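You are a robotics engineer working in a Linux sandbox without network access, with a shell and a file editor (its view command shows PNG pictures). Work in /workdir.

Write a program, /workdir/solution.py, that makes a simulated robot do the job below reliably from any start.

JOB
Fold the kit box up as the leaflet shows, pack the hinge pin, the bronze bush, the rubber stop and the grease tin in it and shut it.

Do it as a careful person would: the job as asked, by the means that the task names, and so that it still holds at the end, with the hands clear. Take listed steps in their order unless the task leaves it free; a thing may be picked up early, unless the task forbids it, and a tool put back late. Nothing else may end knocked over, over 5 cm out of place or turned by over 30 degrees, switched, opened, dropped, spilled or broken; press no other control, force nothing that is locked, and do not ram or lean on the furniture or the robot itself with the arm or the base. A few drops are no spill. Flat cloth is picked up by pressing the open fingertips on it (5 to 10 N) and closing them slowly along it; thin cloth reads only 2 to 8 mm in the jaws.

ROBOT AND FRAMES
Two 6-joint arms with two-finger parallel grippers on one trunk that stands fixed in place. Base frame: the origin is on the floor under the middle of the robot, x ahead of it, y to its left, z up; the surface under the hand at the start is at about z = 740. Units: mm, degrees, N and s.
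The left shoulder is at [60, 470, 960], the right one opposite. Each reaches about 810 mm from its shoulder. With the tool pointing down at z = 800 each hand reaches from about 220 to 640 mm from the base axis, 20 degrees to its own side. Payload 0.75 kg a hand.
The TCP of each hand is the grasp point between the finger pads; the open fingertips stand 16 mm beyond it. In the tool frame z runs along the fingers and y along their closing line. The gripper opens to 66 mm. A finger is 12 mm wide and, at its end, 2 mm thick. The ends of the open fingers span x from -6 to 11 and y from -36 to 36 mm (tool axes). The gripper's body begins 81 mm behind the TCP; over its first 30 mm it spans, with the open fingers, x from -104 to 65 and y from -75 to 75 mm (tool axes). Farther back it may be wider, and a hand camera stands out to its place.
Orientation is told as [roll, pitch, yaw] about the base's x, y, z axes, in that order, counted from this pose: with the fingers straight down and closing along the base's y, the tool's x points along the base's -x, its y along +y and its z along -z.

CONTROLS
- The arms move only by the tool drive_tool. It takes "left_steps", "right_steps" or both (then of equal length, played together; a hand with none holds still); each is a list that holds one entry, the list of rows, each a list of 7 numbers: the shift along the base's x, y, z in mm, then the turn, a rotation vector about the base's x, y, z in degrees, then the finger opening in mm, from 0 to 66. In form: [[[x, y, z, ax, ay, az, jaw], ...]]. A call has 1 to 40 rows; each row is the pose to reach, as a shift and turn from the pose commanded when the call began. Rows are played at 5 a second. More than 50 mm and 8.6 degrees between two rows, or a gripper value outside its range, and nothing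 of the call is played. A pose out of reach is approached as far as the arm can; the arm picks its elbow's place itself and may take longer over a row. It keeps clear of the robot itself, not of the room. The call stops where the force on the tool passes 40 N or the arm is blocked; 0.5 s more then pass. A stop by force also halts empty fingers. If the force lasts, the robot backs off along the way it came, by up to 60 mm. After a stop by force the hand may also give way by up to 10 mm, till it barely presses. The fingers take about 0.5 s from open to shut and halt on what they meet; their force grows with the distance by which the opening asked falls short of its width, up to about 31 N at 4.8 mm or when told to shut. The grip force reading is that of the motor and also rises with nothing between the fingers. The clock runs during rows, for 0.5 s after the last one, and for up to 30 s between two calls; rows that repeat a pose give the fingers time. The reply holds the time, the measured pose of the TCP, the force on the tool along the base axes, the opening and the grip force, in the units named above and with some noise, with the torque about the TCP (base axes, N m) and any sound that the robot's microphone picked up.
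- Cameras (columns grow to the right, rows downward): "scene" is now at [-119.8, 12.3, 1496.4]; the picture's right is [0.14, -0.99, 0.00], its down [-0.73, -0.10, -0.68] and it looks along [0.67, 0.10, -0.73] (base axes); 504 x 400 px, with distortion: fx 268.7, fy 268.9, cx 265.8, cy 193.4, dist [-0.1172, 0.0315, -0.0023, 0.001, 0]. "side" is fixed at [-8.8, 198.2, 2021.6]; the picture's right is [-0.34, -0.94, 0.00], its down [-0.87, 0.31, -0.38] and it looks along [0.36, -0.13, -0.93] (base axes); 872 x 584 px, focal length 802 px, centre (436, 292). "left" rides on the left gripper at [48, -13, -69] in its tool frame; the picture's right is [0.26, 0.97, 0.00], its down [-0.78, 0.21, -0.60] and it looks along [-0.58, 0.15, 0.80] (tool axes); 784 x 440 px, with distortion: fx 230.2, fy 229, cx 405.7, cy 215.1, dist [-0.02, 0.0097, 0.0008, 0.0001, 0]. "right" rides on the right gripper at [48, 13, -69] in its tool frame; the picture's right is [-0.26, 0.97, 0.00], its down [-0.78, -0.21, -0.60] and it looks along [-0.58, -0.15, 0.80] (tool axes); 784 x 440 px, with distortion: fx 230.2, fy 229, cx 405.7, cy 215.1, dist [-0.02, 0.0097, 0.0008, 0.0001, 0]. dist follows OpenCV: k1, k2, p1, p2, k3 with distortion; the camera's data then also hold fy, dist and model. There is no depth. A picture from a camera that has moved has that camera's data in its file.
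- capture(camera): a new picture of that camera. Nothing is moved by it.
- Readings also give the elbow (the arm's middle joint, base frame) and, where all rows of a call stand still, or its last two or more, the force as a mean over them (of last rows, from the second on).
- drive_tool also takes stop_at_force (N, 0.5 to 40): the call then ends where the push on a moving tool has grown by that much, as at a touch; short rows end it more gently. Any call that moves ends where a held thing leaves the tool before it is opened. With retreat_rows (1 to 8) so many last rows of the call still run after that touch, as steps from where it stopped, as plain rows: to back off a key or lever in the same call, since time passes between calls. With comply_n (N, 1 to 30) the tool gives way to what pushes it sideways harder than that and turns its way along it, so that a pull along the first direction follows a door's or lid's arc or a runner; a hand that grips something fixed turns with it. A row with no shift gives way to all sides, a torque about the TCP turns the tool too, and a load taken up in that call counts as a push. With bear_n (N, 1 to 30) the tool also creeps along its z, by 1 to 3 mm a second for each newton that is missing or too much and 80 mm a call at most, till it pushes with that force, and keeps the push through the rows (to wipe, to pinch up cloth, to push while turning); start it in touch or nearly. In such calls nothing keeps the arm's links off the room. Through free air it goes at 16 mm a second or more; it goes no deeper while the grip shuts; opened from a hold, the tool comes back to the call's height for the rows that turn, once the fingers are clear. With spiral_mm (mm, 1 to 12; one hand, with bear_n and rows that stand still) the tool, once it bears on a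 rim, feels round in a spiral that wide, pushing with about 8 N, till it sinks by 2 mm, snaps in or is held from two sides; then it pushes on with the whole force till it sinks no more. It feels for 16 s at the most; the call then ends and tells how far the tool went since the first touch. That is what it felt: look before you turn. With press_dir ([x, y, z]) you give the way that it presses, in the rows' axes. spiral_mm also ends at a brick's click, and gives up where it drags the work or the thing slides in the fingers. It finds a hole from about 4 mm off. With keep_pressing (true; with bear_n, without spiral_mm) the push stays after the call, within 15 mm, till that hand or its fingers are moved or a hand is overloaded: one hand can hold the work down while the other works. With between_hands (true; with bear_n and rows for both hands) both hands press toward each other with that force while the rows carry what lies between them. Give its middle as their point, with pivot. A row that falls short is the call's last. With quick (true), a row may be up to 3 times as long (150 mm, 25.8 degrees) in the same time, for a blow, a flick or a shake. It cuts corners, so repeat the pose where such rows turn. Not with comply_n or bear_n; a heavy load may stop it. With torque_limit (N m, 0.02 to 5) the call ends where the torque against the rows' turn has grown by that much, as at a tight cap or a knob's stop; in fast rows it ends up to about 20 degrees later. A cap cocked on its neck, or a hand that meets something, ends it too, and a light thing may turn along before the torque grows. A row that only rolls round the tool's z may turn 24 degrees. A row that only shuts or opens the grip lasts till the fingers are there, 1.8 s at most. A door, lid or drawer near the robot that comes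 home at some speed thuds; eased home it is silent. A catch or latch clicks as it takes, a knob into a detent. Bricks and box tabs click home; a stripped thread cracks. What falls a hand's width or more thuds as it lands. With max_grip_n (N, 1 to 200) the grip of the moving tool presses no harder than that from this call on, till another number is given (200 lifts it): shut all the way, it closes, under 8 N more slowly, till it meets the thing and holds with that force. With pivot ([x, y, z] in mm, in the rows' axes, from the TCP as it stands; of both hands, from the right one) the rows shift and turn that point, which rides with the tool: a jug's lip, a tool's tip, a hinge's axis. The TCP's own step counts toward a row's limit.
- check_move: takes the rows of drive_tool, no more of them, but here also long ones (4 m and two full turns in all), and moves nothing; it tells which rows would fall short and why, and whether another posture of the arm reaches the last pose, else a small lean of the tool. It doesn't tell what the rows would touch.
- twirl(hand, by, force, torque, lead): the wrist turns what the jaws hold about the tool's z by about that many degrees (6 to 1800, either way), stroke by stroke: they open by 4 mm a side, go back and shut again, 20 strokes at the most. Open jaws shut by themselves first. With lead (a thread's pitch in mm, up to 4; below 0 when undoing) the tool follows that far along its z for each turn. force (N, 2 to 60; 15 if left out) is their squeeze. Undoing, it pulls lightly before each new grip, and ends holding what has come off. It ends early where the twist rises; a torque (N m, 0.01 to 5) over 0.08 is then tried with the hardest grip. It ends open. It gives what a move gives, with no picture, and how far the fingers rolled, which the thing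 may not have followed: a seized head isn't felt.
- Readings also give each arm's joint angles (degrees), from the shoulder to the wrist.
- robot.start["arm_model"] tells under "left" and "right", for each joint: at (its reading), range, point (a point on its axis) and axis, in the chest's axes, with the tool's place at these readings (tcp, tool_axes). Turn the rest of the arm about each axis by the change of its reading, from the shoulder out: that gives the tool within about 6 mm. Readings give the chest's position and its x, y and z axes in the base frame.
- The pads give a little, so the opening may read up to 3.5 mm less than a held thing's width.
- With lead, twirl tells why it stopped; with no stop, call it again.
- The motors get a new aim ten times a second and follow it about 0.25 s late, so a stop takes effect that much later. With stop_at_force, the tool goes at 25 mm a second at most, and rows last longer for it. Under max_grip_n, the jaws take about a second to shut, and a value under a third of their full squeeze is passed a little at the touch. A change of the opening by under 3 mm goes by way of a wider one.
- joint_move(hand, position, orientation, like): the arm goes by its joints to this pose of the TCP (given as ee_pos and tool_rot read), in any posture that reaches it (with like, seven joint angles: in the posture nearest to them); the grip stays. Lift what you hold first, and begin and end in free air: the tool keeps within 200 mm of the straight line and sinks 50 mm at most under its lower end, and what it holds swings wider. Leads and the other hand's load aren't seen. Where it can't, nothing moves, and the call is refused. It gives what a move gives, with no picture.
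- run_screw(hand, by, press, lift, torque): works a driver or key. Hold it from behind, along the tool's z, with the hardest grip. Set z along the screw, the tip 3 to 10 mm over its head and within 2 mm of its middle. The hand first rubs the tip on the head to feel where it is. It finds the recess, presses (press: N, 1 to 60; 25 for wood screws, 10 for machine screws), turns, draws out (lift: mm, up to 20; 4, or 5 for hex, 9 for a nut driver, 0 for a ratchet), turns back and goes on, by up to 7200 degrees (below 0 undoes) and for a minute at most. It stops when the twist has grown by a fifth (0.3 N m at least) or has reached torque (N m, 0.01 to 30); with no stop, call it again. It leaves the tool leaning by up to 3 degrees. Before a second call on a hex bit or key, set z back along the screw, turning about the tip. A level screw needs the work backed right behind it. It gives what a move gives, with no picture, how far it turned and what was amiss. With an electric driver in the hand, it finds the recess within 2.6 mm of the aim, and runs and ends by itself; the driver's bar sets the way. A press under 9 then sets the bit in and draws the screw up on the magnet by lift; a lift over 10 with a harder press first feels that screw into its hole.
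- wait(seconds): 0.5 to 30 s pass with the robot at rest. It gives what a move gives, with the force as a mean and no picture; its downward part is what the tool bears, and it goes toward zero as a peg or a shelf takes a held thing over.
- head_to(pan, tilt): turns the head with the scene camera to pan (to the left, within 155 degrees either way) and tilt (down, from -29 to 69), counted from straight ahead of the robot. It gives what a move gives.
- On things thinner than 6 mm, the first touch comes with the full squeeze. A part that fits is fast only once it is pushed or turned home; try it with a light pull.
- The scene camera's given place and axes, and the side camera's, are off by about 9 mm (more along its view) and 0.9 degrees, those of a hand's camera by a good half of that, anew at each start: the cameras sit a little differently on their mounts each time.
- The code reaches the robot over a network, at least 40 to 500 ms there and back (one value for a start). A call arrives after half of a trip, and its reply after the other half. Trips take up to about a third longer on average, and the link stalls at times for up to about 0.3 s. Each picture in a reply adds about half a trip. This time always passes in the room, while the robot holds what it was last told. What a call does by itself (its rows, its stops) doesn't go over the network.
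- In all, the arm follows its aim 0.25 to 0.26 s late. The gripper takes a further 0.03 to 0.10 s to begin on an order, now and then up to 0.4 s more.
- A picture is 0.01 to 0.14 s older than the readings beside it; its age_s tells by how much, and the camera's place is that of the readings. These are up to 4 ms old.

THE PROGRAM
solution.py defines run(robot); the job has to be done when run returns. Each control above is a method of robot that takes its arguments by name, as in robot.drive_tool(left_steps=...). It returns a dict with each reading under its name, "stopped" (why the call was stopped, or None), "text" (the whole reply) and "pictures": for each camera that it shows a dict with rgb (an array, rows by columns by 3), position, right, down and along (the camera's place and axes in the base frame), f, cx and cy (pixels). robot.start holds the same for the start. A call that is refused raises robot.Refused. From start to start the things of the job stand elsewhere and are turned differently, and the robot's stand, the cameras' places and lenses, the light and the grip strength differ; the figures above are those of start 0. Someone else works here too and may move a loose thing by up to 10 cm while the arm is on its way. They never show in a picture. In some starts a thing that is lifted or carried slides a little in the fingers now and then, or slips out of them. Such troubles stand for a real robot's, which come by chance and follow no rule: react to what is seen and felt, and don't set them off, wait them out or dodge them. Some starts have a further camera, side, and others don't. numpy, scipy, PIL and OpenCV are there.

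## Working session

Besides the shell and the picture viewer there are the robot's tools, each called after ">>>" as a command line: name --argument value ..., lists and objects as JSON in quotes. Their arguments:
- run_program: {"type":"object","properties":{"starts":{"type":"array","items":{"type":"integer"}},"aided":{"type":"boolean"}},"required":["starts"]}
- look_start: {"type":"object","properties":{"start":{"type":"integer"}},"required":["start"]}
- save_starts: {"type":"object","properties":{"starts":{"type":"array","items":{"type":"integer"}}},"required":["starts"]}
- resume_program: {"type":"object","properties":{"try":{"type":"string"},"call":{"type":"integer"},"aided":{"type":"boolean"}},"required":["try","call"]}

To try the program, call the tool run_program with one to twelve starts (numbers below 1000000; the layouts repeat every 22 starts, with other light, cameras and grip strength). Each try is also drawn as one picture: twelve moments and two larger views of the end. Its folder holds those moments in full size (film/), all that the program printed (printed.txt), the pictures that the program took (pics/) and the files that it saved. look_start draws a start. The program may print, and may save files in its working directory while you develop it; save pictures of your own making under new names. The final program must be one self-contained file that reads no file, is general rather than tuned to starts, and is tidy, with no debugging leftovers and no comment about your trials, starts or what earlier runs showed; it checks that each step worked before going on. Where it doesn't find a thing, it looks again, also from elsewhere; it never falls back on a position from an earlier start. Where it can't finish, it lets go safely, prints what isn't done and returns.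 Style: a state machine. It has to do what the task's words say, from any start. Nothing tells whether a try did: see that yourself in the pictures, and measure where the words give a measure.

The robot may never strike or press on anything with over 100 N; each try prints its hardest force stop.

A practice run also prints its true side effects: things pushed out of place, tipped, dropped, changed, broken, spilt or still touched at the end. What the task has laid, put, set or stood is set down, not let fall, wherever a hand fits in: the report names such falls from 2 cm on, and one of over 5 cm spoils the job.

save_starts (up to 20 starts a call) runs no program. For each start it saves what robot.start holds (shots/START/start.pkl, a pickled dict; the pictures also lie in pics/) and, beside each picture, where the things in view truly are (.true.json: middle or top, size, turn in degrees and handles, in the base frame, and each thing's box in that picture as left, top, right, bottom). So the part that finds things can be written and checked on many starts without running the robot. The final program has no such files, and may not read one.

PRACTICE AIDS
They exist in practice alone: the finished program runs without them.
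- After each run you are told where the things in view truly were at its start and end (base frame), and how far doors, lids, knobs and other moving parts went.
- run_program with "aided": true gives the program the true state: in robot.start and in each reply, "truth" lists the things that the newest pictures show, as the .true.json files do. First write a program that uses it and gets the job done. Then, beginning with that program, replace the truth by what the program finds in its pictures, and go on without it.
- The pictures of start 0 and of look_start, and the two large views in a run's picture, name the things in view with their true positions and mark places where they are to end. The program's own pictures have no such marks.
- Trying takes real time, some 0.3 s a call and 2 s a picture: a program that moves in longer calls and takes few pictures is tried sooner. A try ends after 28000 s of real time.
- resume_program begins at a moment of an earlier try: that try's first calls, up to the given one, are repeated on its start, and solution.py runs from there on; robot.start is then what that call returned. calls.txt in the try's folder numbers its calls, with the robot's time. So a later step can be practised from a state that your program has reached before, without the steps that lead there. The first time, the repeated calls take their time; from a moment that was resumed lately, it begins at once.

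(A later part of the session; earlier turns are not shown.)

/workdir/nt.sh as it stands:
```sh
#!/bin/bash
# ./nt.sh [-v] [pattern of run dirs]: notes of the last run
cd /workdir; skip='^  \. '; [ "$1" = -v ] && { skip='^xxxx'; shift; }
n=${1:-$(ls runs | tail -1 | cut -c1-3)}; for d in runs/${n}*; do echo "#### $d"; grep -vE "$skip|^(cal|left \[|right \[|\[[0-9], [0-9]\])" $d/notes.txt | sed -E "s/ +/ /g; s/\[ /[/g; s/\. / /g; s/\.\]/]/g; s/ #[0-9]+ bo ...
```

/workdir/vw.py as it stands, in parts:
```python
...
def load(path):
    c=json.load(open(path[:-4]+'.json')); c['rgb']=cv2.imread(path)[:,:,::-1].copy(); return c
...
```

```bash
cd /workdir && sed -n 1,260p src/40_job.py
```

```text
# ---------------------------------------------------------------- the job

def leaning(arm, heading, tilt, spin=0.0):
    """Tool axes leaning `tilt` from upright toward `heading` (0: to the other arm, 90: away from the robot)."""
    s = arm.side
    return turn(UP * s * (heading - 90)) @ turn([0, -tilt, 0]) @ DOWNWARD @ turn(UP * s * spin)


def watching(arm):
    return Pose(vec(390, 225 * arm.side, 940), leaning(arm, 12, 56, 180), 66)


def aside(arm):
    return Pose(vec(310, 490 * arm.side, 980), leaning(arm, 70, 0), 66)


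class Job:
    def __init__(self, robot):
        self.robot, self.body = robot, Body(robot)
        self.card = self.lid_arm = self.front_arm = None
        self.locked = False
        self.parts = [Part("hinge pin", 84, 18, (-28, -29)), Part("bronze bush", 34, 34, (48, -30)),
                      Part("rubber stop", 52, 34, (-38, 23)), Part("grease tin", 46, 46, (38, 23))]

    def picture(self, camera):
        picture = self.robot.capture(camera=camera)["pictures"][camera]
        SPY.shot(self, camera, picture)  # DEV
        return picture

    def survey(self):
        body = self.body
        for arm in body.arms:
            body.go(arm, aside(arm))
        self.robot.head_to(pan=0, tilt=52)
        scene = View(self.picture("scene"))
        self.card, score = find_flat(scene)
        middle = self.card.at(0, 64, 0)
        pictures = {arm: [] for arm in body.arms}
        for arm in body.arms:
            for ahead, across, height, *lean in ((-60, 170, 150, 35, 0, 0), (50, 170, 120, -10, 20, 0), (0, 200, 80, 0, 30, 0),
                                                 (-30, 60, 110, 10, 30, -80), (-120, 100, 110, 60, 15, 0), (10, 90, 130, 40, 20, 70)):
                pose = Pose(middle + vec(ahead, across * arm.side, height), leaning(arm, *lean), 66)
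                for _ in range(15):
                    if arm.room(pose) < 5:
                        pose = pose.shifted(15 * unit((arm.shoulder - pose.tip) * vec(1, 1, 0)))
                self.swing({arm: pose})
                arm.learn_lag(0.25)
                pictures[arm].append(self.picture(arm.name))
            self.swing({arm: aside(arm)})
        self.swing({arm: watching(arm) for arm in body.arms})
        for arm in body.arms:
            pictures[arm].append(self.picture(arm.name))
        for _ in range(2):
            counts = calibrate(body.arms, pictures, self.card)
        note(counts, self.card.state[:3], [(a.errors, a.mount_error, a.lag) for a in body.arms], SPY.tell())  # DEV
        frame_error(self)  # DEV
        for arm in body.arms:
            arm.goal = arm.pose.with_jaw(66)
        self.lid_arm, self.front_arm = body.arms[::self.card.hand]

    # ------------------------------------------------------------ getting about

    def other(self, arm):
        return self.body.left if arm is self.body.right else self.body.right

    def own_side(self, arm):
        """The way to the arm's end of the card, in card coordinates."""
        return V if arm is self.lid_arm else -V

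    def part_points(self, but=None):
        return np.vstack([UP] + [part.points() for part in self.parts if part.middle is not None and part is not but])

    def swing(self, goals):
        load = self.body.load
        obstacles = np.vstack([self.card.surface(), self.part_points(but=load)])
        obstacles = obstacles[obstacles[:, 2] > TABLE + 15]
        self.body.play({arm: swung(arm, pose, obstacles, load.length / 2 if load else 0) for arm, pose in goals.items()})

    def watch(self):
        """Takes both hands clear and looks at the card from both its ends."""
        self.swing({arm: watching(arm) for arm in self.body.arms})
        for arm in self.body.arms:
            self.body.go(arm, arm.goal)
        self.look(self.body.arms, True)

    def standoff(self, arm, pose):
        back = self.card.axes @ self.own_side(arm) * 50
        return arm.eased(pose.pushing().shifted(back + UP * max(0, TABLE + 100 - pose.tip[2])))

    def come_near(self, goals):
        """Brings hands over the poses where they are to work and looks at the card from there."""
        self.swing({arm: self.standoff(arm, pose) for arm, pose in goals.items()})
        for arm in goals:
            arm.learn_lag(0.3)
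        self.look(goals)

    def descend(self, arm, pose, gap=0):
        """Comes down on a pose from above and stops `gap` over it."""
        pose = pose.pushing().shifted(UP * gap)
        self.body.move(arm, [arm.eased(pose.shifted(UP * max(0, TABLE + 75 - pose.tip[2]))), pose])
        self.body.settle(arm)

    def withdraw(self, *arms):
        tracks = {}
        for arm in arms:
            free = arm.pose.with_jaw(arm.goal.jaw)
            above = arm.eased(free.shifted(UP * max(20, TABLE + 75 - free.tip[2])))
            tracks[arm] = straight(arm.goal, [free, above, self.standoff(arm, above)], 20)
        self.body.play(tracks)

    def let_go(self):
        """Sets down what is carried, eases the grips and draws the hands back along their fingers."""
        body, load = self.body, self.body.load
        body.load = None
        for arm in body.arms:
            pose = arm.pose
            if load and arm.goal.jaw == 0 and arm.opening > 8:
                pose = pose.shifted(UP * (TABLE + 5 - pose.tip[2]))
                body.move(arm, [pose.with_jaw(0)], step=10)
            pose = pose.with_jaw(min(66, arm.opening + 12))
            body.move(arm, [pose, pose, pose, arm.eased(pose.shifted(10 * UP - 60 * pose.axes[:, 2]))], step=12, max_grip_n=200)

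    def stance(self, arm, panel, along, camera, path, least=0):
        """The stance with the least lean from which the arm reaches all of `path(stance)`."""
        for lean in np.arange(least, 43, 2.0):
            stance = Stance(self.card, panel, along, camera, lean)
            if min(arm.room(pose) for pose in path(stance)) > 6:
                return stance
        raise Trouble(f"the {panel} is out of reach")

    # ------------------------------------------------------------ holding and shifting the card

    def holding(self, arm, u, v, tilt=35):
        side = self.own_side(arm)[1]
        return arm.eased(pressing(self.card, u, v, 90 * side, tilt, 90 * side))

    def steadying(self, arm, u, v, path, angles=()):
        """A pose that presses on the card near (u, v), clear of its raised panels and of the other hand's path."""
        side, card = self.own_side(arm)[1], self.card.folded(angles)
        worker = cKDTree(np.vstack([points for pose in path for points in hand_points(pose)]))
        best = (-np.inf, None)
        for du, dv, heading, tilt in product((-20, 0, 20), (-25, 0, 25), (70, 90, 110), (20, 28, 35, 42)):
            pose = pressing(card, u + du, v + dv, heading * side, tilt, 90 * side)
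            points = np.vstack(hand_points(pose))
            raised = gaps_to_card(points[points[:, 2] > TABLE + 20], card).values()
            clear = min(worker.query(points, distance_upper_bound=40)[0].min() - 10, *raised, 3 * arm.room(pose), 14)
            score = clear - np.hypot(du, dv) / 10 - abs(heading - 90) / 30 - tilt / 30
            best = max(best, (score, pose), key=lambda entry: entry[0])
        return best[1]

    def hold(self, arm, pose, force=18, against=(0, 0, 0)):
        self.descend(arm, pose, 6)
        self.body.move(arm, [pose.pushing(-3 * UP), pose.pushing(-force * UP + against)], step=4, rest=0)

    @property
    def workplace(self):
        return vec(412, -52 * self.card.hand, 0)

    def in_place(self):
        return np.abs((self.card.state[:3] - self.workplace) * vec(1.2, 1, 4)).max() < 24

    def drag(self):
        """Slides the card to the workplace with a fingertip of each hand."""
        arms = self.body.arms

        def touch(arm):
            spot = self.card.at(0, 170 if arm is self.lid_arm else -10, 4)
            return arm.eased(Pose(spot, leaning(arm, 0, 25, -90), 0))

        self.come_near({arm: touch(arm) for arm in arms})
        for arm in arms:
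            self.hold(arm, touch(arm), 7)
        start = self.card.state[:3].copy()
        count = int(np.abs((self.workplace - start) * vec(1, 1, 3)).max() / 7) + 2
        tracks = {arm: [arm.goal] for arm in arms}
        for part in np.arange(1, count + 1) / count:
            self.card.state[:3] = start + part * (self.workplace - start)
            for arm, track in tracks.items():
                track.append(touch(arm).pushing(2 * unit(touch(arm).tip - track[-1].tip) - 7 * UP))
        self.body.play(tracks)
        self.withdraw(*arms)

    def slide(self):
        """Slides the box to the workplace by its front wall."""
        arm, stance = self.front_arm, Stance(self.card, "front", 0, -U, 15)
        self.come_near({arm: stance.pose(-3.5, 24, 0, 36)})
        self.descend(arm, stance.pose(-3.5, 24, 0, 36))
        self.body.move(arm, [stance.pose(-3.5, 24, 0, 0)], rest=3)
        self.card.state[:3] = self.workplace
        self.body.move(arm, [stance.pose(-3.5, 24, 0, 0)], step=10)
        self.body.move(arm, [stance.pose(-3.5, 24, 0, 36)], rest=2)
        self.withdraw(arm)

    def bring_to_place(self):
        for _ in range(3):
            if self.in_place():
                return
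            (self.slide if self.locked else self.drag)()
            self.watch()

    # ------------------------------------------------------------ folding

    def loosen(self, arm, panel, along, camera, level=3.0):
        """Pinches a flat panel's edge against a finger that presses beyond its crease, and rolls the hand to lift it."""
        body, start = self.body, PANELS[panel].depth - 62
        stance = self.stance(arm, panel, along, camera, lambda s: [s.pose(start, -15, roll, 66, -1) for roll in (level, -36)])

        def pinch(inner, roll, span):
            return stance.pose(inner, 3.5, roll, span, -1, push=(0, np.interp(roll, (-36, -15), (-16, -21))))

        self.come_near({arm: pinch(start, level, 66)})
        self.hold(arm, pinch(start, level, 66), 21)
        t = self.brief(arm, stance)  # DEV
        body.play({arm: [arm.goal.with_jaw(53)] * 4}, max_grip_n=11)
        t += self.brief(arm, stance)  # DEV
        inner, span = stance.place(arm.pose, -1)[0], arm.opening
        rolls = np.r_[level - 1, 1, 0, -2:-37:-2.6]
        body.play({arm: [pinch(inner, roll, span - roll ** 2 / 260).with_jaw(38 if roll < 1 else 53) for roll in rolls]})
        note("  .", stance.lean, t, arm.opening)  # DEV
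        body.move(arm, [arm.pose.with_jaw(arm.opening + 6)], max_grip_n=200)
        self.withdraw(arm)

    def overfold(self, arm, panel, along, angle, spot, dwell):
        """Folds a loosened panel far enough over, and for long enough, that it springs back to upright."""
        helper, angles = self.other(arm), np.r_[24:angle - 5:14.5, angle, angle, angle]

        def poses(stance):
            return [stance.pose(stance.panel.depth + 6, 4, 0, 66, 1)] + fold_path(stance, angles, 0)

        stance = self.stance(arm, panel, along, self.own_side(arm), poses, 20)
        self.come_near({helper: self.holding(helper, *spot), arm: poses(stance)[0]})
        path = poses(stance)
        hold = self.steadying(helper, *spot, path, {panel: angle})
        self.hold(helper, hold, against=1.5 * unit((path[6].tip - hold.tip) * vec(1, 1, 0)))
        SPY.stance = stance  # DEV
        self.descend(arm, path[0])
        self.body.follow(arm, path[1:], most=20)
        self.body.wait(dwell)
        self.say(f"over {stance.lean}", arm, stance)  # DEV
        self.body.move(arm, fold_path(stance, np.linspace(angle, 0.5 * angle, 6), 0), step=10)
        if "side" in panel:
            self.body.move(arm, [stance.pose(-15, 36, 0, 30, -1), stance.pose(8, 36, 0, 20, -1)], step=8)
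        self.withdraw(arm)
        self.withdraw(helper)

    def fold_ear(self, arm, side, spot, last, dwell):
        helper, camera = self.other(arm), self.own_side(arm)
        stance = self.stance(arm, side + " side", 73 * camera[1], camera, ear_path, 22)
        self.come_near({arm: ear_path(stance)[0], helper: self.holding(helper, *spot)})
        path = ear_path(stance, last)
        self.hold(helper, self.steadying(helper, *spot, path))
        self.descend(arm, path[0])
        SPY.stance = stance  # DEV
        self.body.follow(arm, path[1:])
        self.body.wait(dwell)
        self.say(f"ear {stance.lean}", arm, stance)  # DEV
        self.body.move(arm, path[:-7:-1], step=10, rest=0)
        self.withdraw(arm)
```

```bash
cd /workdir && sed -n 261,500p src/40_job.py; cat src/50_states.py
```

```text
        self.withdraw(helper)

    def hold_for_front(self):
        """One hand holds the floor down while the other pushes both sides quite upright."""
        arm, helper, stance = self.front_arm, self.lid_arm, Stance(self.card, "front", 0, -U, 0)
        self.come_near({arm: raise_path(stance)[0], helper: self.holding(helper, 0, 50)})
        self.hold(helper, self.holding(helper, 0, 50), against=self.card.axes @ V * -2)
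        SPY.stance = None  # DEV
        for side in (1, -1):
            self.swing({arm: stance.pose(-25, 75, 35, 0, along=128 * side)})
            self.descend(arm, stance.pose(-25, 32, 35, 0, along=128 * side))
            self.body.follow(arm, [stance.pose(-25, 32, 35, 0, along=way * side) for way in (108, 101, 101)])
            self.body.move(arm, [stance.pose(-25, height, 35, 0, along=120 * side) for height in (32, 75)])
        SPY.stance = stance  # DEV
        return stance

    def raise_front(self, stance):
        arm, path = self.front_arm, raise_path(stance)
        self.swing({arm: path[0].shifted(75 * UP)})
        self.descend(arm, path[0])
        self.say("stood", arm, stance)  # DEV
        self.body.follow(arm, path)
        self.body.move(arm, [stance.pose(20, 85, 35, 0), stance.pose(75, 75, 35, 0), stance.pose(80, 110, 35, 66)])
        self.look([arm])
        self.say("raised", arm, stance)  # DEV

    def crease_rim(self, stance):
        arm, path = self.front_arm, brake_path(stance)
        self.body.move(arm, [stance.pose(55, 105, 35, 66), stance.pose(48, 60, 35, 66), path[0].with_jaw(66)])
        self.body.settle(arm)
        self.body.move(arm, path[:1], rest=4)
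        self.say("  . shut", arm, stance)  # DEV
        self.body.follow(arm, path[1:], only=UP)
        self.body.wait(5)
        self.say("dwelt", arm, stance)  # DEV
        self.body.move(arm, [path[3].pushing(), path[3].pushing().with_jaw(66)], rest=2)
        self.body.move(arm, [stance.pose(45, 100, 10, 66), stance.pose(80, 110, 35, 66)])
        self.look([arm])
        self.say("free", arm, stance)  # DEV

    def roll_front(self, stance):
        arm, body, path = self.front_arm, self.body, roll_path(stance)
        body.move(arm, [stance.pose(80, 90, 10, 66, 1), stance.pose(70, 10, 10, 66, 1), stance.pose(55, 6, 35, 66, 1)])
        body.settle(arm)
        body.heard = ""
        body.follow(arm, path[:4])
        body.follow(arm, path[4:], only=UP)
        self.say("rolled", arm, stance)  # DEV
        path = lock_path(stance)
        for pose in path + path[2:] * 2:
            if body.heard.count("click") < 2:
                body.follow(arm, [pose])
                body.wait(1)
        self.locked = "click" in body.heard
        self.say("locked", arm, stance)  # DEV
        body.move(arm, [stance.pose(0, 20, 10, 66), stance.pose(15, 75, 20, 66)], rest=2)

    def lock_front(self):
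        stance = self.hold_for_front()
        if self.card["rim"] < 30:
            if self.card["front"] < 25:
                self.raise_front(stance)
            self.crease_rim(stance)
        self.roll_front(stance)
        self.withdraw(self.front_arm)
        self.withdraw(self.lid_arm)

    def raise_back(self):
        arm, helper = self.lid_arm, self.front_arm
        stance = Stance(self.card, "back", 0, -U, 22)
        self.come_near({arm: hoist_path(stance)[0], helper: self.holding(helper, 0, 20)})
        self.hold(helper, self.holding(helper, 0, 20))
        path = [arm.eased(pose) for pose in hoist_path(stance)]
        SPY.stance = stance  # DEV
        self.descend(arm, path[0])
        self.body.move(arm, path[1:4], step=6, rest=3)
        self.say(f"gripped {stance.lean}", arm, stance)  # DEV
        self.body.move(arm, path[4:10], step=12)
        self.body.wait(10)
        self.say("top", arm, stance)  # DEV
        self.body.move(arm, path[10:], step=12)
        self.say("flap", arm, stance)  # DEV
        self.body.move(arm, [flap_grip(stance, 45, 0, 55), flap_grip(stance, 45, 0, 55, jaw=50)], rest=2)
        self.body.move(arm, [arm.eased(arm.goal.shifted(-40 * arm.goal.axes[:, 2]))])
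        self.swing({arm: watching(arm)})
        self.withdraw(helper)

    # ------------------------------------------------------------ carrying parts

    def clearance(self, arm, pose, part):
        """The room, in mm, that a hand coming down on a pose leaves to the card, the other parts and the arm's limits."""
        room = min(arm.room(pose), arm.room(pose.shifted(30 * UP)))
        if room < 5:
            return room - 50
        fingers, palm = hand_points(pose)
        palm = np.vstack([palm + UP * height for height in (0, 30, 60, 90)])
        return min(*gaps_to_card(fingers[fingers[:, 2] > TABLE + 18], self.card).values(),
                   min(gaps_to_card(palm, self.card).values()) - 12, gap_to_plinth(pose) - 15, 2 * room - 4,
                   cdist(fingers, self.part_points(but=part)).min() - 2, 12) + min(room, 40) / 40

    def plan_carry(self, arm, part, target, headings):
        """The hand's (heading, lean, roll) at the part and at the target, and the width in the jaws."""
        best = (-8, None)
        for lean, roll in product((0, 10, -10, 20, -20, 30, -30, 38, -38), (0, 13, -13, 26, -26) if part.width < 20 else (0,)):
            cost = abs(lean) / 8 + abs(roll) / 3
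            if 12 - cost > best[0]:
                pick = max((self.clearance(arm, grasping(part.middle, heading, lean, roll, min(66, width + 28)), part)
                            - (width - part.width) / 3, heading, width) for heading, width in part.holds())
                put = max((self.clearance(arm, grasping(target, heading, lean, roll, pick[2] + 10), part), heading)
                          for heading in headings)
                if min(pick[0], put[0]) - cost > best[0]:
                    best = (min(pick[0], put[0]) - cost, ((pick[1], lean, roll), (put[1], lean, roll), pick[2]))
        if best[1] is None:
            raise Trouble(f"the {part.name} is out of reach")
        return best[1]

    def carry(self, part, target, headings):
        """Picks a part up and sets it down with its middle at `target`."""
        body = self.body
        arm = body.left if part.middle[1] > 0 else body.right
        for _ in range(4):
            seen = part.middle
            pick, put, width = self.plan_carry(arm, part, target, headings)
            self.swing({arm: arm.eased(grasping(part.middle + 70 * UP, *pick, 66))})
            self.look_at_part(part, arm)
            if np.linalg.norm(part.middle - seen) < 15:
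                break
        pick, put, width = self.plan_carry(arm, part, target, headings)
        wide = grasping(part.middle, *pick, min(66, width + 28))
        self.swing({arm: arm.eased(wide.shifted(45 * UP))})
        body.move(arm, [wide], step=10)
        body.settle(arm)
        body.move(arm, [grasping(part.middle, *pick, width).with_jaw(0)], rest=3)
        note("grasp", vec(*pick), vec(*put), width, arm.opening)  # DEV
        if arm.opening < 8:
            raise Trouble(f"the fingers missed the {part.name}")
        body.load = part
        body.move(arm, [arm.eased(arm.goal.shifted(20 * UP))], step=8, rest=0)
        down = grasping(target, *put, width).with_jaw(0)
        self.swing({arm: down.shifted(12 * UP)})
        body.settle(arm)
        body.load = None
        body.move(arm, [down.pushing(-2 * UP)], step=4)
        body.move(arm, [down.with_jaw(min(66, arm.opening + 12))], rest=2)
        part.middle, part.heading = target, part.heading + put[0] - pick[0]
        body.move(arm, [arm.eased(arm.goal.shifted(UP * height)) for height in (30, 75)], step=12)

    def workplace_gap(self, points):
        """How far points lie from where the card is to be slid and folded."""
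        here = self.card.state[:3]
        taken = [self.card.moved(here + part * (self.workplace - here)).surface() for part in np.linspace(0.15, 1, 6)]
        taken.append(block((-20, 20), (-215, 340), (0, 0)) @ self.card.moved(self.workplace).axes.T + self.workplace)
        return cKDTree(np.vstack(taken)[:, :2]).query(points[:, :2])[0]

    def in_the_way(self):
        return [part for part in self.parts if part.middle is not None and self.workplace_gap(part.points()).min() < 12]

    def make_room(self):
        """Sets a part that lies in the card's way down farther out."""
        part = self.in_the_way()[0]
        spots = block((370, 540), (300, 450), (TABLE + PART_MIDDLE,) * 2, spacing=15) * vec(1, np.sign(part.middle[1]), 1)
        free = np.minimum(self.workplace_gap(spots), cdist(spots, self.part_points(but=part)).min(1)) - part.length / 2
        spot = spots[np.argmax(np.minimum(free, 40) - np.linalg.norm(spots - part.middle, axis=1) / 20)]
        self.carry(part, spot, range(0, 360, 20))

    def pack(self, part):
        target = self.card.at(part.spot[0], part.spot[1] * self.card.hand, 3 + PART_MIDDLE)
        self.carry(part, target, self.card.state[2] + np.arange(0, 360, 180 if part.length > 60 else 20))
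        part.packed = True

    # ------------------------------------------------------------ shutting

    def lower_lid(self, back, front):
        """One hand stops the box from sliding; the other stands the back wall up and folds the lid most of the way."""
        arm, helper = self.lid_arm, self.front_arm
        self.come_near({helper: front.pose(12, 38, 55, 0)})
        self.descend(helper, front.pose(12, 38, 55, 0))
        self.body.move(helper, [front.pose(2, 38, 55, 0)], step=4)
        self.swing({arm: back.pose(200, 170, 70, 66, -1)})
        self.body.go(arm, back.pose(190, 120, 70, 66, -1))
        self.body.move(arm, [back.pose(120, 76, 70, 66, -1)])
        self.body.settle(arm)
        SPY.stance = back  # DEV
        self.body.follow(arm, [lid_push(back, wall, lid, push=(-force, 0)) for wall, lid, force in (
            (47, 5, 0), (58, 8, 1), (70, 12, 1.5), (81, 16, 2), (90, 25, 3), (90, 38, 3), (90, 50, 3), (90, 60, 3), (90, 68, 3))], most=5)
        self.look([helper])
        self.say("lowered", arm, back)  # DEV

    def tuck_flap(self, back, front):
        arm, helper = self.lid_arm, self.front_arm
        SPY.stance = front  # DEV
        self.body.move(helper, [front.pose(32, 58, 55, 0), front.pose(32, 105, 55, 0), flap_push(front, 68, 25)])
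        self.body.settle(helper)
        self.body.follow(helper, [flap_push(front, 68, flap) for flap in (55, 75, 95, 110, 110)], most=9)
        self.say("bent", helper, front)  # DEV
        self.body.play({helper: [flap_push(front, lid, 178 - lid).pushing(helper.goal.push) for lid in (70, 72, 74, 76, 78, 78)],
                        arm: [lid_push(back, 90, lid).pushing(arm.goal.push) for lid in (70, 72, 74, 76, 78, 81)]})
        self.say("tucked", helper, front)  # DEV
        self.body.move(helper, [front.pose(10, 62, 55, 0), front.pose(10, 100, 45, 0), front.pose(-25, 95, 35, 0)], step=8)

    def shut(self):
        arm, helper = self.lid_arm, self.front_arm
        back, front = (Stance(self.card, panel, 0, -U, 0) for panel in ("back", "front"))
        self.lower_lid(back, front)
        self.tuck_flap(back, front)
        self.body.move(arm, [lid_push(back, 90, 84, push=(-3, -1))], step=4)
        self.body.follow(helper, [front.pose(-25, height, 35, 0) for height in (70, 60, 54, 52.5)], only=UP)
        self.body.wait(15)
        self.say("pressed", helper, front)  # DEV
        self.body.move(arm, [back.pose(15, 50, 20, 66, 1), back.pose(50, 90, 20, 66, 1)], step=6)
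        self.withdraw(arm)
        self.withdraw(helper)


# ---------------------------------------------------------------- the state machine

State = namedtuple("State", "goal reached act tries")


def work_states(job):
    """The states in their order. Each is left when its goal is seen to be reached, and acts again if it is not."""
    front, lid = job.front_arm, job.lid_arm

    def fold(goal, least, act, *arguments, tries=3):
        def work():
            job.bring_to_place()
            act(*arguments)
        return State(goal, lambda: all(job.card[crease] > angle for crease, angle in least.items()), work, tries)

    states = [State("room made for folding", lambda: not job.in_the_way(), job.make_room, 8)]
    for arm, panel, along, camera, least in (
            (front, "far side", -60, -V, 11), (front, "near side", -15, -V, 11), (front, "inner", 0, -U, 6),
            (lid, "far wing", 30, V, 11), (lid, "near wing", 15, V, 11), (lid, "flap", 0, -U, 11)):
        states.append(fold(f"{panel} loosened", {panel: least}, job.loosen, arm, panel, along, camera, tries=6))
    for panel, spot in (("near side", (45, 35)), ("far side", (-40, 35))):
        states.append(fold(f"{panel} up", {panel: 70}, job.overfold, front, panel, -15, 154, spot, 12))
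    for side, spot in (("near", (10, 10)), ("far", (-10, 10))):
        states.append(fold(f"{side} back ear in", {side + " back ear": 86}, job.fold_ear, lid, side, spot, 163, 4))
    for side in ("near", "far"):
        states.append(fold(f"{side} front ear in", {side + " front ear": 75}, job.fold_ear, front, side, (0, 10), 155, 0.5))
    states.append(fold("front wall locked", {"front": 80, "inner": 75}, job.lock_front))
    for panel, spot in (("near wing", (40, 150)), ("far wing", (-30, 150))):
        states.append(fold(f"{panel} in", {panel: 88}, job.overfold, lid, panel, 20, 160, spot, 10))
    states.append(fold("back wall up and flap in", {"back": 30, "flap": 38}, job.raise_back))
    for part in job.parts:
        states.append(State(f"{part.name} packed", partial(getattr, part, "packed"), partial(job.pack, part), 6))
    return states + [fold("lid shut", {"back": 83, "lid": 86}, job.shut)]


def run(robot):
    job = Job(robot)
    job.survey()
    job.watch()
    states, tries = work_states(job), 0
    while states:
        state = states[0]
        if state.reached():
            states, tries = states[1:], 0
        elif tries == state.tries:
            print("Not done:", ", ".join(state.goal for state in states))
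            return
        else:
            tries += 1
            try:
                state.act()
            except (Trouble, robot.Refused) as trouble:
                print(f"{state.goal}: {trouble}")
                job.let_go()
            job.watch()
```

```bash
cd /workdir && cat exp/dev.py exp/full.py; ./nt.sh 050_start2 | head -80
```

```text
import pickle, time, traceback
np.set_printoptions(suppress=True, linewidth=220, precision=1)
_NOTES = []
def note(*a):
    _NOTES.append(" ".join(f"{x:.1f}" if isinstance(x, float) else str(x) for x in a))
    if globals().get("OFFLINE"): print(_NOTES[-1])
class Spy:
    def __init__(s, robot):
        s._r = robot; s.start = robot.start; s.Refused = robot.Refused; s.log = []; s.true = {}; s.n = 0; s.calls = []; s.abort = True; s.marks = {}; s.t = 0; s._eat(robot.start)
        global SPY; SPY = s
        if globals().get("RESUME"):
            dummy = dict(position=np.zeros(3), right=vec(1, 0, 0), down=vec(0, 1, 0), along=UP)
            s.start = dict(s.start if "left_ee_pos" in s.start else robot.wait(seconds=0.5), pictures=dict(left=dummy, right=dummy))
    def _eat(s, r):
        s.fresh = {t["name"]: t for t in r.get("truth") or []}; s.true.update(s.fresh)
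    def __getattr__(s, k):
        def f(**kw):
            r = getattr(s._r, k)(**kw); s.n += 1; s._eat(r); s.last = r; s.t = r.get('t', s.t)
            if k != "check_move":
                for l in r["text"].split("\n"):
                    if not l.startswith(("t:", "left_", "right_", "chest", "head", "taken", "stops so far", "left joints allow", "right joints allow")): note("  . " * ("left the tool" in l) + f"!{s.n}:", l.replace("; the commanded pose is now the measured one", "")[:160])
            return r
        return f
    def angles(s, hand=1):
        out = {}
        for n, t in s.fresh.items():
            if "now" in t:
                n = n[8:].replace("left", "near" if hand > 0 else "far").replace("right", "far" if hand > 0 else "near").replace("lid wing", "wing").replace("lid flap", "flap").replace("wall top", "rim").replace(" wall", "")
                out[n] = t["now"]
        return out
    def tell(s, hand=1):
        b = s.fresh.get("kit box", {})
        return f"#{s.n} box {b.get('centre')} {b.get('yaw')} tilt {b.get('tilt')} " + " ".join(f"{k}={v:.0f}" for k, v in sorted(s.angles(hand).items()) if abs(v) > 1.5)
    def shot(s, j, camera, picture):
        c = j.card
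        s.log.append(dict(camera=camera, data={k: v for k, v in picture.items() if k != "rgb"}, n=s.n, true=dict(s.fresh), angles=s.angles(c.hand if c else 1), state=None if c is None else c.state.copy(), hand=c and c.hand, tag=s.__dict__.get("tag"), look=s.__dict__.get("looks", 0), frame_error=j.__dict__.get("frame_error"),
                          arms={a.name: (a.joints, a.opening, a.errors, a.mount_error, a.mount) for a in j.body.arms}))
    def save(s):
        pickle.dump(s.log, open("log.pkl", "wb")); pickle.dump(s.calls, open("calls.pkl", "wb")); open("notes.txt", "w").write("\n".join(_NOTES) + "\n")
def vet(arm, poses, other=None):
    return f"room {min(arm.room(p) for p in poses):.0f} q {arm.solve(poses[0]).round()} plinth {min(gap_to_plinth(p) for p in poses):.0f} table {min(hand_points(p)[1][:,2].min()-TABLE for p in poses):.0f}" + (f" hand {min(gap_between(p, other) for p in poses):.0f}" if other else "")
def mark(job, name):
    """Saves the job's state so that a later try can resume here."""
    def plain(o):
        if isinstance(o, Arm): return ("Arm", o.name)
        if isinstance(o, list): return ("list", [plain(v) for v in o])
        if isinstance(o, (Pose, Card, Part)): return (type(o).__name__, dict(o.__dict__))
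        if isinstance(o, dict): return ("dict", {k: plain(v) for k, v in o.items()})
        return ("", o)
    state = dict(job={k: plain(v) for k, v in job.__dict__.items() if k not in ("robot", "body")},
                 **{a.name: {k: plain(v) for k, v in a.__dict__.items()} for a in job.body.arms})
    SPY.marks[name] = (SPY.n, pickle.dumps(state)); SPY.tag = name
    pickle.dump(SPY.marks, open("marks.pkl", "wb"))
def restore(job, blob=None):
    blob = blob or globals().get("RESUME")
    if not blob: return None
    import base64
    name, SPY.n, state = pickle.loads(base64.b64decode(blob)); state = pickle.loads(state)
    def rich(o):
        kind, v = o
        if kind == "Arm": return getattr(job.body, v)
        if kind == "list": return [rich(x) for x in v]
        if kind == "dict": return {k: rich(x) for k, x in v.items()}
        if kind:
            x = globals()[kind].__new__(globals()[kind]); x.__dict__.update(v); return x
        return v
    for o, key in ((job, "job"), (job.body.left, "left"), (job.body.right, "right")):
        o.__dict__.update({k: rich(v) for k, v in state[key].items()})
    return name
def _say(j, tag, arm, stance):
    note(f"{tag} {stance.place(arm.pose, -1).round()} j{arm.opening:.0f} m{(arm.miss() @ j.card.axes).round()}", SPY.tell(j.card.hand, True))
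Job.say = _say
def _brief(j, arm, st):
    o, i = st.place(arm.pose, 1), st.place(arm.pose, -1)
    return f"|{o[0] - st.panel.depth:+.0f} {i[0]:.0f} dh{o[1] - i[1]:.1f} F{arm.force[2]:.0f} "
Job.brief = _brief
def _trace(s, arm):
    st = s.__dict__.get("stance")
    if st and st.panel.name in s.traced: note(f"  . {st.place(arm.pose, 1).round()} j{arm.opening:.0f} m{(arm.miss() @ st.card.axes).round()} p{(arm.goal.push @ st.card.axes).round()}", s.tell(st.card.hand, True))
Spy.traced = ()
Spy.trace = _trace
def _tell(s, hand=1, changes=False):
    b = s.fresh.get("kit box"); a = s.angles(hand); old = s.__dict__.setdefault("told", {})
    show = {k: v for k, v in a.items() if abs(v - (old.get(k, 0) if changes else 0)) > 1.5}; old.update(show if changes else a)
    short = lambda k: "".join(w[0] for w in k.split()) if " " in k else k
    return f"#{s.n} " + (f"box {b['centre'][0]:.0f},{b['centre'][1]:.0f},{b['yaw']:.0f} " + (f"TILT {b['tilt']} " if b['tilt'] else "") if b else "") + " ".join(f"{short(k)}={v:.0f}" for k, v in sorted(show.items()))
Spy.tell = _tell
CENTRES = {"floor": (0, 0), "front": (0, -101), "rim": (0, -129), "inner": (0, -156.5), "back": (0, 101), "lid": (0, 197), "flap": (0, 288.5)}
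for _n, _s in (("near", -1), ("far", 1)): CENTRES.update({_n + " side": (116.2 * _s, 0), _n + " front ear": (116.3 * _s, -103), _n + " back ear": (116.3 * _s, 101), _n + " wing": (105 * _s, 201)})
def true_card(fresh, guess):
    from scipy.optimize import least_squares
    c = guess.folded(); seen = {}
    for n, t in fresh.items():
        if "now" in t or n == "kit box":
            n = n[8:].replace("left", "near" if c.hand > 0 else "far").replace("right", "far" if c.hand > 0 else "near").replace("lid wing", "wing").replace("lid flap", "flap").replace("wall top", "rim").replace(" wall", "") or "floor"
            if "ear" not in n and "wing" not in n: seen[n] = t["centre"]
            if n != "floor": c[n] = t["now"]
    def res(x):
        c.state[:3] = x; f = c.frames()
        return np.concatenate([(f[n][0] @ vec(*CENTRES[n], 0) + f[n][1] - p)[:2] for n, p in seen.items()] + [(x - guess.state[:3]) * 1e-3])
    res(least_squares(res, guess.state[:3]).x); return c
def to_own(j, x, y, yaw):
    dx, dy, dyaw = j.frame_error
    return np.r_[(turn(UP * dyaw) @ vec(x, y, 0))[:2] + (dx, dy), yaw + dyaw]
def true_parts(j, parts):
    for p in parts:
        t = SPY.true.get(p.name)
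        if t:
            x, y, p.heading = to_own(j, *t["centre"][:2], t["yaw"]); p.middle = vec(x, y, t["centre"][2])
def _look(j, arms, whole=False):
    SPY.looks = SPY.__dict__.get("looks", 0) + 1; fresh = {}
    for name in ["scene"] + [a.name for a in arms]: j.picture(name); fresh.update(SPY.fresh)
    c = true_card(fresh, j.card); c.state[:3] = to_own(j, *c.state[:3]); SPY.fresh = fresh
    j.card.state[:] = c.state
    if whole: true_parts(j, j.parts)
def _look_at_part(j, part, arm):
    SPY.looks += 1; j.picture(arm.name); true_parts(j, [part])
def frame_error(j):
    c = true_card(SPY.true, j.card); dyaw = j.card.state[2] - c.state[2]
    j.frame_error = (*(j.card.state[:2] - (turn(UP * dyaw) @ vec(*c.state[:2], 0))[:2]), dyaw)
if not hasattr(Job, "look"): Job.look = _look
if not hasattr(Job, "look_at_part"): Job.look_at_part = _look_at_part
def short(goal): return "".join(w[:2] for w in goal.split()[:3])
def run(robot):
    j = Job(Spy(robot)); t0 = time.time()
    try:
        at = restore(j)
        if not at: j.survey(); j.watch()
        states, tries = work_states(j), 0
        if at:
            states, tries = states[[short(s.goal) for s in states].index(at[:-1]):], int(at[-1]); j.body.wait(0.5)
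        while states:
            s = states[0]
            if s.reached(): states, tries = states[1:], 0; continue
            mark(j, short(s.goal) + str(tries))
            if tries == min(s.tries, MOST if s.tries == 3 else 9) or short(s.goal) == UNTIL: note("STOP at", SPY.tag); break
            tries += 1; n = SPY.n
            try: s.act()
            except (Trouble, robot.Refused) as e: note("TROUBLE", e); j.let_go()
            j.watch(); note(f"== {SPY.tag}@{n}", SPY.tell(j.card.hand, True))
        else: mark(j, "end0"); j.body.wait(20); j.look([])
        note("END", f"t={SPY.t:.0f} real={time.time() - t0:.0f}", SPY.tell(j.card.hand))
    except Exception: note(traceback.format_exc(limit=-3)[-400:])
    finally: SPY.save()
UNTIL = None; MOST = 2
#### runs/050_start2
grasp [55.2 0 0 ] [300 0 0] 34 33.0
== romafo0@39  383,-41,164 
grasp [140 0 0] [160 0 0] 46 42.9
== romafo1@58  383,-41,164 
TROUBLE the far side is out of reach
== fasilo0@75  419,57,177 
TROUBLE the far side is out of reach
== fasilo1@99  419,57,177 
TROUBLE the far side is out of reach
== fasilo2@107  419,57,177 
TROUBLE the far side is out of reach
== fasilo3@115  419,57,177 
TROUBLE the far side is out of reach
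== fasilo4@123  419,57,177 
TROUBLE the far side is out of reach
== fasilo5@131  419,57,177 
STOP at fasilo6
END t=242 real=219  419,57,177 
#### runs/050_start21
grasp [115 0 0] [160 0 0] 34 32.7
== romafo0@39  458,-141,-2 
== fasilo0@56  424,-59,-1 
== fasilo1@92  421,-61,-3 
== nesilo0@112  420,-58,-4 
== nesilo1@128  419,-54,-4 
== inlo0@143  422,-50,-4 inner=9 rim=2
== fawilo0@159  424,-49,-3 fw=13
== newilo0@177  426,-51,-3 nw=24
== fllo0@193  428,-50,-3 flap=23
over 20.0 [-101 18 -3] j66 m[-1 -2 2]  427,-49,-3 fs=19 nbe=-77 nfe=-77 ns=160
== nesiup0@208  426,-49,-3 nfe=-43 ns=83
over 20.0 [-100 17 0] j66 m[0 -1 2]  426,-50,-3 fbe=-72 ffe=-72 fs=159 nbe=-44
== fasiup0@243  426,-50,-3 ffe=-38
over 20.0 [-96 20 3] j66 m[-4 3 0]  427,-51,-3 fbe=-58 ffe=-58 fs=154
== fasiup1@277  427,-51,-3 ffe=-38
ear 22.0 [-14 16 -41] j0 m[1 0 0]  428,-50,-3 fbe=-39 fs=82 nbe=165 ns=85
== nebaea0@311  428,-50,-3 
ear 22.0 [-14 17 -42] j0 m[1 0 -1]  428,-50,-3 
== nebaea1@341  428,-50,-3 ns=83
ear 30.0 [-12 16 -39] j0 m[-3 -2 0]  428,-50,-3 fbe=166 fs=86 nbe=98
== fabaea0@369  428,-50,-3 
ear 30.0 [-12 16 -40] j0 m[-3 -1 0]  428,-50,-3 fs=83
== fabaea1@401  428,-50,-3 
!440: stopped in row 7 (right hand): the force on the tool passed its limit at 48 N (the readings are from after the stop)
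TROUBLE stopped in row 7 (right hand): the force on the tool passed its limit at 48 N (the readings are from after the stop); the commanded pose is now the measured one
== nefrea0@433  428,-48,-3 
!455: stopped in row 7 (right hand): the force on the tool passed its limit at 47 N (the readings are from after the stop)
TROUBLE stopped in row 7 (right hand): the force on the tool passed its limit at 47 N (the readings are from after the stop); the commanded pose is now the measured one
== nefrea1@448  429,-46,-3 
STOP at nefrea2
END t=869 real=771  429,-46,-3 ffe=-38 fw=13 flap=23 inner=9 nfe=-42 ns=83 nw=23
```

```bash
cd /workdir && for s in 0 5 16; do ./nt.sh 050_start$s | cut -c1-200; done; ./nt.sh -v 050_start32 | cut -c1-170
```

```text
#### runs/050_start0
grasp [219 0 0] [200 0 0] 18 17.2
== romafo0@39  475,-29,-8 
grasp [170 0 0] [300 0 0] 34 32.9
== romafo1@59  475,-29,-8 
== fasilo0@77  408,-52,-4 
== fasilo1@109  406,-52,-6 
== nesilo0@126  408,-50,-6 
== nesilo1@141  409,-49,-4 
== inlo0@174  410,-47,-4 
== inlo1@191  414,-45,-4 inner=10
== fawilo0@206  417,-45,-3 fw=12
== newilo0@225  420,-47,-3 nw=25
== fllo0@241  422,-50,-3 flap=24
over 20.0 [-102 16 0] j66 m[-2 0 4]  422,-49,-3 fs=21 nbe=-72 nfe=-73 ns=159
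== nesiup0@256  421,-49,-3 nfe=-41 ns=82
over 20.0 [-97 21 0] j66 m[-3 0 -2]  421,-49,-3 fbe=-32 ffe=-32 fs=148 nbe=-41
== fasiup0@289  421,-50,-3 ffe=-15
over 20.0 [-94 22 2] j66 m[-6 3 -2]  422,-51,-3 fbe=-28 ffe=-28
== fasiup1@319  422,-51,-3 ffe=-15
!360: stopped in row 1 (left hand): the force on the tool passed its limit at 41 N (the readings are from after the stop)
TROUBLE stopped in row 1 (left hand): the force on the tool passed its limit at 41 N (the readings are from after the stop); the commanded pose is now the measured one
== nebaea0@351  423,-52,-3 
ear 22.0 [-13 15 -40] j0 m[2 -1 1]  423,-52,-3 fbe=-15 fs=79 nbe=165 ns=85
== nebaea1@369  423,-52,-3 
STOP at nebaea2
END t=782 real=647  423,-52,-3 ffe=-15 fw=12 flap=24 inner=10 nfe=-41 ns=84 nw=24
#### runs/050_start5
== fasilo0@39  421,53,179 
== fasilo1@92  420,52,-179 
== fasilo2@110  419,55,-178 
== nesilo0@128  424,51,-178 
== nesilo1@143  431,48,-178 
== inlo0@158  435,46,-178 inner=12
== fawilo0@173  437,44,-179 fw=15
== newilo0@191  442,48,-179 nw=22
== fllo0@208  423,59,180 flap=23 ns=31
over 20.0 [-101 17 -1] j66 m[-1 -1 3]  423,57,180 fs=21 nbe=-76 nfe=-76 ns=160
== nesiup0@242  423,57,180 nfe=-43 ns=81
over 20.0 [-101 20 -2] j66 m[1 -3 0]  422,57,180 fbe=-54 ffe=-54 fs=154 nbe=-43
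== fasiup0@272  422,57,180 ffe=-25
over 20.0 [-97 21 3] j66 m[-3 3 -1]  422,57,-180 fbe=-44 ffe=-44 fs=150
== fasiup1@302  422,57,-180 ffe=-25
!343: stopped in row 1 (right hand): the force on the tool passed its limit at 45 N (the readings are from after the stop)
TROUBLE stopped in row 1 (right hand): the force on the tool passed its limit at 45 N (the readings are from after the stop); the commanded pose is now the measured one
== nebaea0@335  422,58,-180 
!359: stopped in row 1 (right hand): the force on the tool passed its limit at 45 N (the readings are from after the stop)
TROUBLE stopped in row 1 (right hand): the force on the tool passed its limit at 45 N (the readings are from after the stop); the commanded pose is now the measured one
== nebaea1@351  423,58,-180 
STOP at nebaea2
END t=736 real=632  423,58,-180 ffe=-25 fw=15 flap=23 inner=12 nfe=-43 ns=81 nw=22
#### runs/050_start16
grasp [200 0 0] [340 0 0] 34 32.0
== romafo0@39  433,60,33 
TROUBLE the far side is out of reach
== fasilo0@56  414,-52,4 
TROUBLE the far side is out of reach
== fasilo1@100  414,-52,4 
TROUBLE the far side is out of reach
== fasilo2@108  414,-52,4 
TROUBLE the far side is out of reach
== fasilo3@116  414,-52,4 
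TROUBLE the far side is out of reach
== fasilo4@124  414,-52,4 
TROUBLE the far side is out of reach
== fasilo5@132  414,-52,4 
STOP at fasilo6
END t=201 real=189  414,-52,4 
#### runs/050_start32
  4.0 |+4 -12 dh-2.8 F27 |+3 -6 dh-2.2 F25 38.3
== fasilo0@39  412,-54,-3 
  4.0 |+3 -13 dh-3.0 F24 |+1 -5 dh-2.1 F23 43.2
== fasilo1@74  410,-55,-5 
  0.0 |+5 -11 dh-3.3 F23 |+1 -9 dh-3.3 F22 54.8
== nesilo0@91  413,-51,-5 
  0.0 |+5 -11 dh-3.3 F23 |-2 -8 dh-3.1 F23 44.9
== nesilo1@106  419,-48,-4 
  0.0 |+5 -15 dh-3.0 F22 |+5 -8 dh-2.4 F25 54.8
== inlo0@121  422,-47,-4 inner=8
  0.0 |+2 -22 dh-3.6 F25 |+1 -14 dh-2.6 F22 38.0
== fawilo0@136  424,-46,-3 fw=10
  0.0 |+2 -22 dh-3.1 F22 |0 -18 dh-2.7 F20 43.6
== fawilo1@153  422,-46,-1 fw=27
  0.0 |+5 -19 dh-3.3 F28 |+5 -12 dh-2.7 F30 51.5
== newilo0@170  421,-47,-1 nw=23
  0.0 |+4 -22 dh-3.1 F26 |+3 -18 dh-2.8 F27 52.8
== fllo0@186  423,-46,-1 flap=24
over 20.0 [-103 17 -1] j66 m[-3 -1 3]  424,-45,-1 fs=22 nbe=-72 nfe=-72 ns=159
== nesiup0@201  424,-45,-1 nbe=-40 nfe=-40
over 20.0 [-97 19 -4] j66 m[3 -3 1]  423,-45,-1 nbe=-55 nfe=-55 ns=152
== nesiup1@233  423,-45,-1 nbe=-40 nfe=-40
over 22.0 [-96 22 1] j66 m[-4 1 -3]  422,-45,-1 fbe=-27 ffe=-27 fs=146 ns=83
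== fasiup0@264  422,-45,-1 ffe=-12
over 22.0 [-95 22 2] j66 m[-5 2 -2]  422,-45,-1 fbe=-24 ffe=-24
== fasiup1@295  422,-45,-1 ffe=-12
ear 22.0 [-13 14 -40] j0 m[2 -1 2]  422,-45,-1 fbe=-12 fs=73 nbe=163 ns=84
== nebaea0@325  423,-45,-1 
ear 22.0 [-14 14 -40] j0 m[1 -1 2]  423,-45,-1 
== nebaea1@353  423,-44,-1 ns=83
ear 22.0 [-11 17 -39] j0 m[-4 -2 -1]  423,-44,-1 fbe=165 fs=77 nbe=97
== fabaea0@380  423,-44,-1 
ear 22.0 [-11 17 -39] j0 m[-4 -2 -1]  423,-44,-1 
== fabaea1@412  423,-44,-1 
ear 22.0 [-21 16 -38] j0 m[0 0 0]  423,-44,-1 fbe=99 nfe=155 ns=85
== nefrea0@441  423,-43,-1 nfe=88
ear 22.0 [-19 16 -38] j0 m[-2 0 0]  423,-43,-1 ffe=156 fs=80 ns=83
== fafrea0@468  423,-43,-1 ffe=87
stood [112 3 -1] j0 m[-1 0 0]  423,-43,-1 fs=87 ns=92
raised [53 129 5] j66 m[0 -1 0]  425,-42,0 front=42 inner=29 rim=4
  shut [30 36 -2] j2 m[-2 1 0]  425,-42,0 front=49 inner=8
dwelt [48 10 -2] j2 m[-2 4 1]  425,-42,0 front=8 inner=15 rim=100
free [53 130 -2] j66 m[-2 0 -1]  425,-42,0 front=22 inner=20 rim=58
  !557: stopped in row 2 (right hand): the held thing left the tool
rolled [-27 21 -1] j27 m[-1 -2 -6]  427,-40,1 ffe=90 fs=90 front=90 inner=50 nfe=90 rim=98
  !560: stopped in row 1 (right hand): the held thing left the tool
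!569: heard: click, click
locked [-9 10 3] j8 m[3 -3 0]  428,-39,0 inner=99 rim=81
== frwalo0@497  428,-39,0 
over 20.0 [-94 13 -1] j66 m[0 1 0]  425,-40,0 nw=163
== newiin0@579  425,-41,0 nw=98
over 20.0 [-96 12 1] j66 m[2 0 2]  425,-41,0 fw=161
== fawiin0@612  425,-42,0 fw=96
gripped 22 [203 24 1] j2 m[1 3 -1]  425,-38,0 flap=50 lid=3
top [-17 213 -3] j2 m[-3 -1 5]  425,-37,0 TILT 1 back=91 flap=-14
flap [127 140 -1] j2 m[-1 -2 -3]  425,-37,0 back=40 flap=104 inner=98
== bawaup0@646  425,-37,0 back=43 flap=52 lid=0
grasp [45.7 0 13 ] [179.7 0 13 ] 18 17.2
== hipipa0@667  425,-37,0 
grasp [200 38 0] [159.7 38 0 ] 34 0.0
TROUBLE the fingers missed the bronze bush
== brbupa0@683  425,-37,0 
grasp [200 20 0] [139.7 20 0 ] 34 31.7
== brbupa1@696  425,-37,0 
grasp [-116.3 -10 0 ] [259.7 -10 0 ] 34 33.0
== rustpa0@716  425,-37,0 
grasp [240 20 0] [99.7 20 0 ] 46 44.2
== grtipa0@736  425,-37,0 
lowered [-50 75 0] j61 m[-1 2 -3]  426,-36,0 back=91 lid=63 nbe=98
bent [-15 78 -1] j0 m[-1 2 1]  426,-37,0 flap=105 lid=67 nbe=97
tucked [-8 55 -1] j0 m[-1 2 0]  426,-37,0 flap=96 lid=78
pressed [-25 52 -1] j0 m[-1 0 1]  423,-45,0 back=88 fbe=93 flap=87 lid=92 nbe=94
== lish0@754  423,-45,0 
END t=1424 real=1362  423,-45,0 back=88 ffe=90 flap=86 front=90 inner=98 lid=93 nfe=90 ns=91 nw=97 rim=81
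```

```bash
cd /workdir && python3 - <<'E'
import pickle, numpy as np
np.set_printoptions(suppress=True, precision=0, linewidth=200)
for d,lo,hi,a in (("050_start0",352,362,"left"),("050_start5",336,345,"right"),("050_start21",434,442,"right"),("050_start32",326,336,"left")):
    print(d)
    for c in pickle.load(open(f"runs/{d}/calls.pkl","rb")):
        c=c[a]
        if lo<=c['n']<=hi: print(c['n'],round(c['t']),c['q'],c['F'],c['P'][0],c['jaw'])
E
sed -n 356,362p runs/050_start0/calls.txt | cut -c1-300
```

```text
050_start0
352 698 [ 45.  18. 110.  24.  40. -58.] [-6.  7.  1.] [335. 117. 849.] 65.9
353 700 [ 46.  19. 109.  22.  39. -64.] [-6.  7.  2.] [334. 112. 845.] 65.9
357 703 [ 46.  19. 109.  22.  39. -64.] [-4.  5. -0.] [334. 112. 845.] 65.9
358 704 [ 46.  19. 109.  22.  39. -64.] [-5.  4.  1.] [334. 112. 845.] 65.9
359 706 [ 51.  31. 103.  25.  32. -64.] [-10.  17.  30.] [326.  64. 762.] 66.0
360 707 [ 51.  32. 103.  26.  31. -65.] [ 3. -5. -4.] [326.  64. 762.] 65.9
361 710 [ 49.  21. 105.  21.  39. -61.] [ 6. -9. -4.] [328.  88. 847.] 65.9
362 713 [ 49.  21. 106.  21.  39. -61.] [ 5. -6. -4.] [328.  88. 847.] 65.9
050_start5
336 676 [ 49.  17. 112.  23.  33. -54.] [-5. -6.  2.] [326. -96. 852.] 65.5
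340 679 [ 49.  17. 112.  23.  33. -54.] [-4. -5.  2.] [326. -96. 852.] 65.5
341 680 [ 49.  17. 111.  23.  33. -54.] [-4. -5.  2.] [326. -96. 852.] 65.5
342 682 [ 53.  31. 104.  27.  27. -55.] [ -6. -13.  29.] [324. -49. 768.] 66.1
343 683 [ 53.  31. 104.  27.  27. -56.] [-2. -3.  4.] [325. -49. 769.] 66.1
344 686 [ 53.  31. 104.  27.  27. -56.] [-2. -3.  3.] [328. -47. 789.] 66.1
345 689 [ 51.  20. 107.  23.  34. -52.] [ 6.  8. -5.] [324. -73. 856.] 65.5
050_start21
434 820 [ 40.   7. 128.  25.  31. -70.] [1. 0. 5.] [ 316. -200.  839.] 66.0
438 823 [ 40.   7. 128.  25.  31. -70.] [ 1. -0.  3.] [ 316. -200.  839.] 66.0
439 824 [ 40.   7. 128.  25.  31. -70.] [ 0. -1.  2.] [ 316. -200.  839.] 66.0
440 826 [ 46.  21. 123.  34.  21. -76.] [ 0. -1.  2.] [ 315. -148.  759.] 66.0
441 829 [ 46.  21. 122.  34.  21. -76.] [ 1. -1.  1.] [ 320. -145.  784.] 66.0
442 832 [ 44.   8. 125.  24.  30. -66.] [ 6.  6. -3.] [ 317. -172.  852.] 66.0
050_start32
326 624 [ 46.  16. 113.  28.  34. -64.] [-5.  6.  2.] [333. 111. 852.] 66.0
327 624 [ 46.  16. 113.  28.  34. -64.] [-6.  6.  2.] [333. 111. 852.] 66.0
331 627 [ 46.  16. 113.  28.  34. -64.] [-5.  4.  1.] [333. 111. 852.] 66.0
332 628 [ 46.  16. 113.  28.  34. -64.] [-4.  4.  1.] [333. 111. 852.] 66.0
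333 630 [ 51.  32. 106.  32.  26. -65.] [0. 0. 4.] [330.  66. 769.] 66.0
334 632 [ 47.  33. 102.  32.  28. -68.] [-6.  4.  3.] [370.  73. 774.] 62.0
335 633 [ 46.  34. 100.  32.  29. -68.] [-7.  5.  4.] [379.  71. 774.] 60.1
336 634 [ 46.  35.  98.  31.  30. -68.] [-5.  4.  3.] [384.  67. 774.] 47.5
356 700.4 s capture
357 702.8 s drive_tool
358 704.1 s drive_tool
359 706.2 s drive_tool
360 707.2 s drive_tool
361 710.0 s drive_tool
362 712.9 s drive_tool
```

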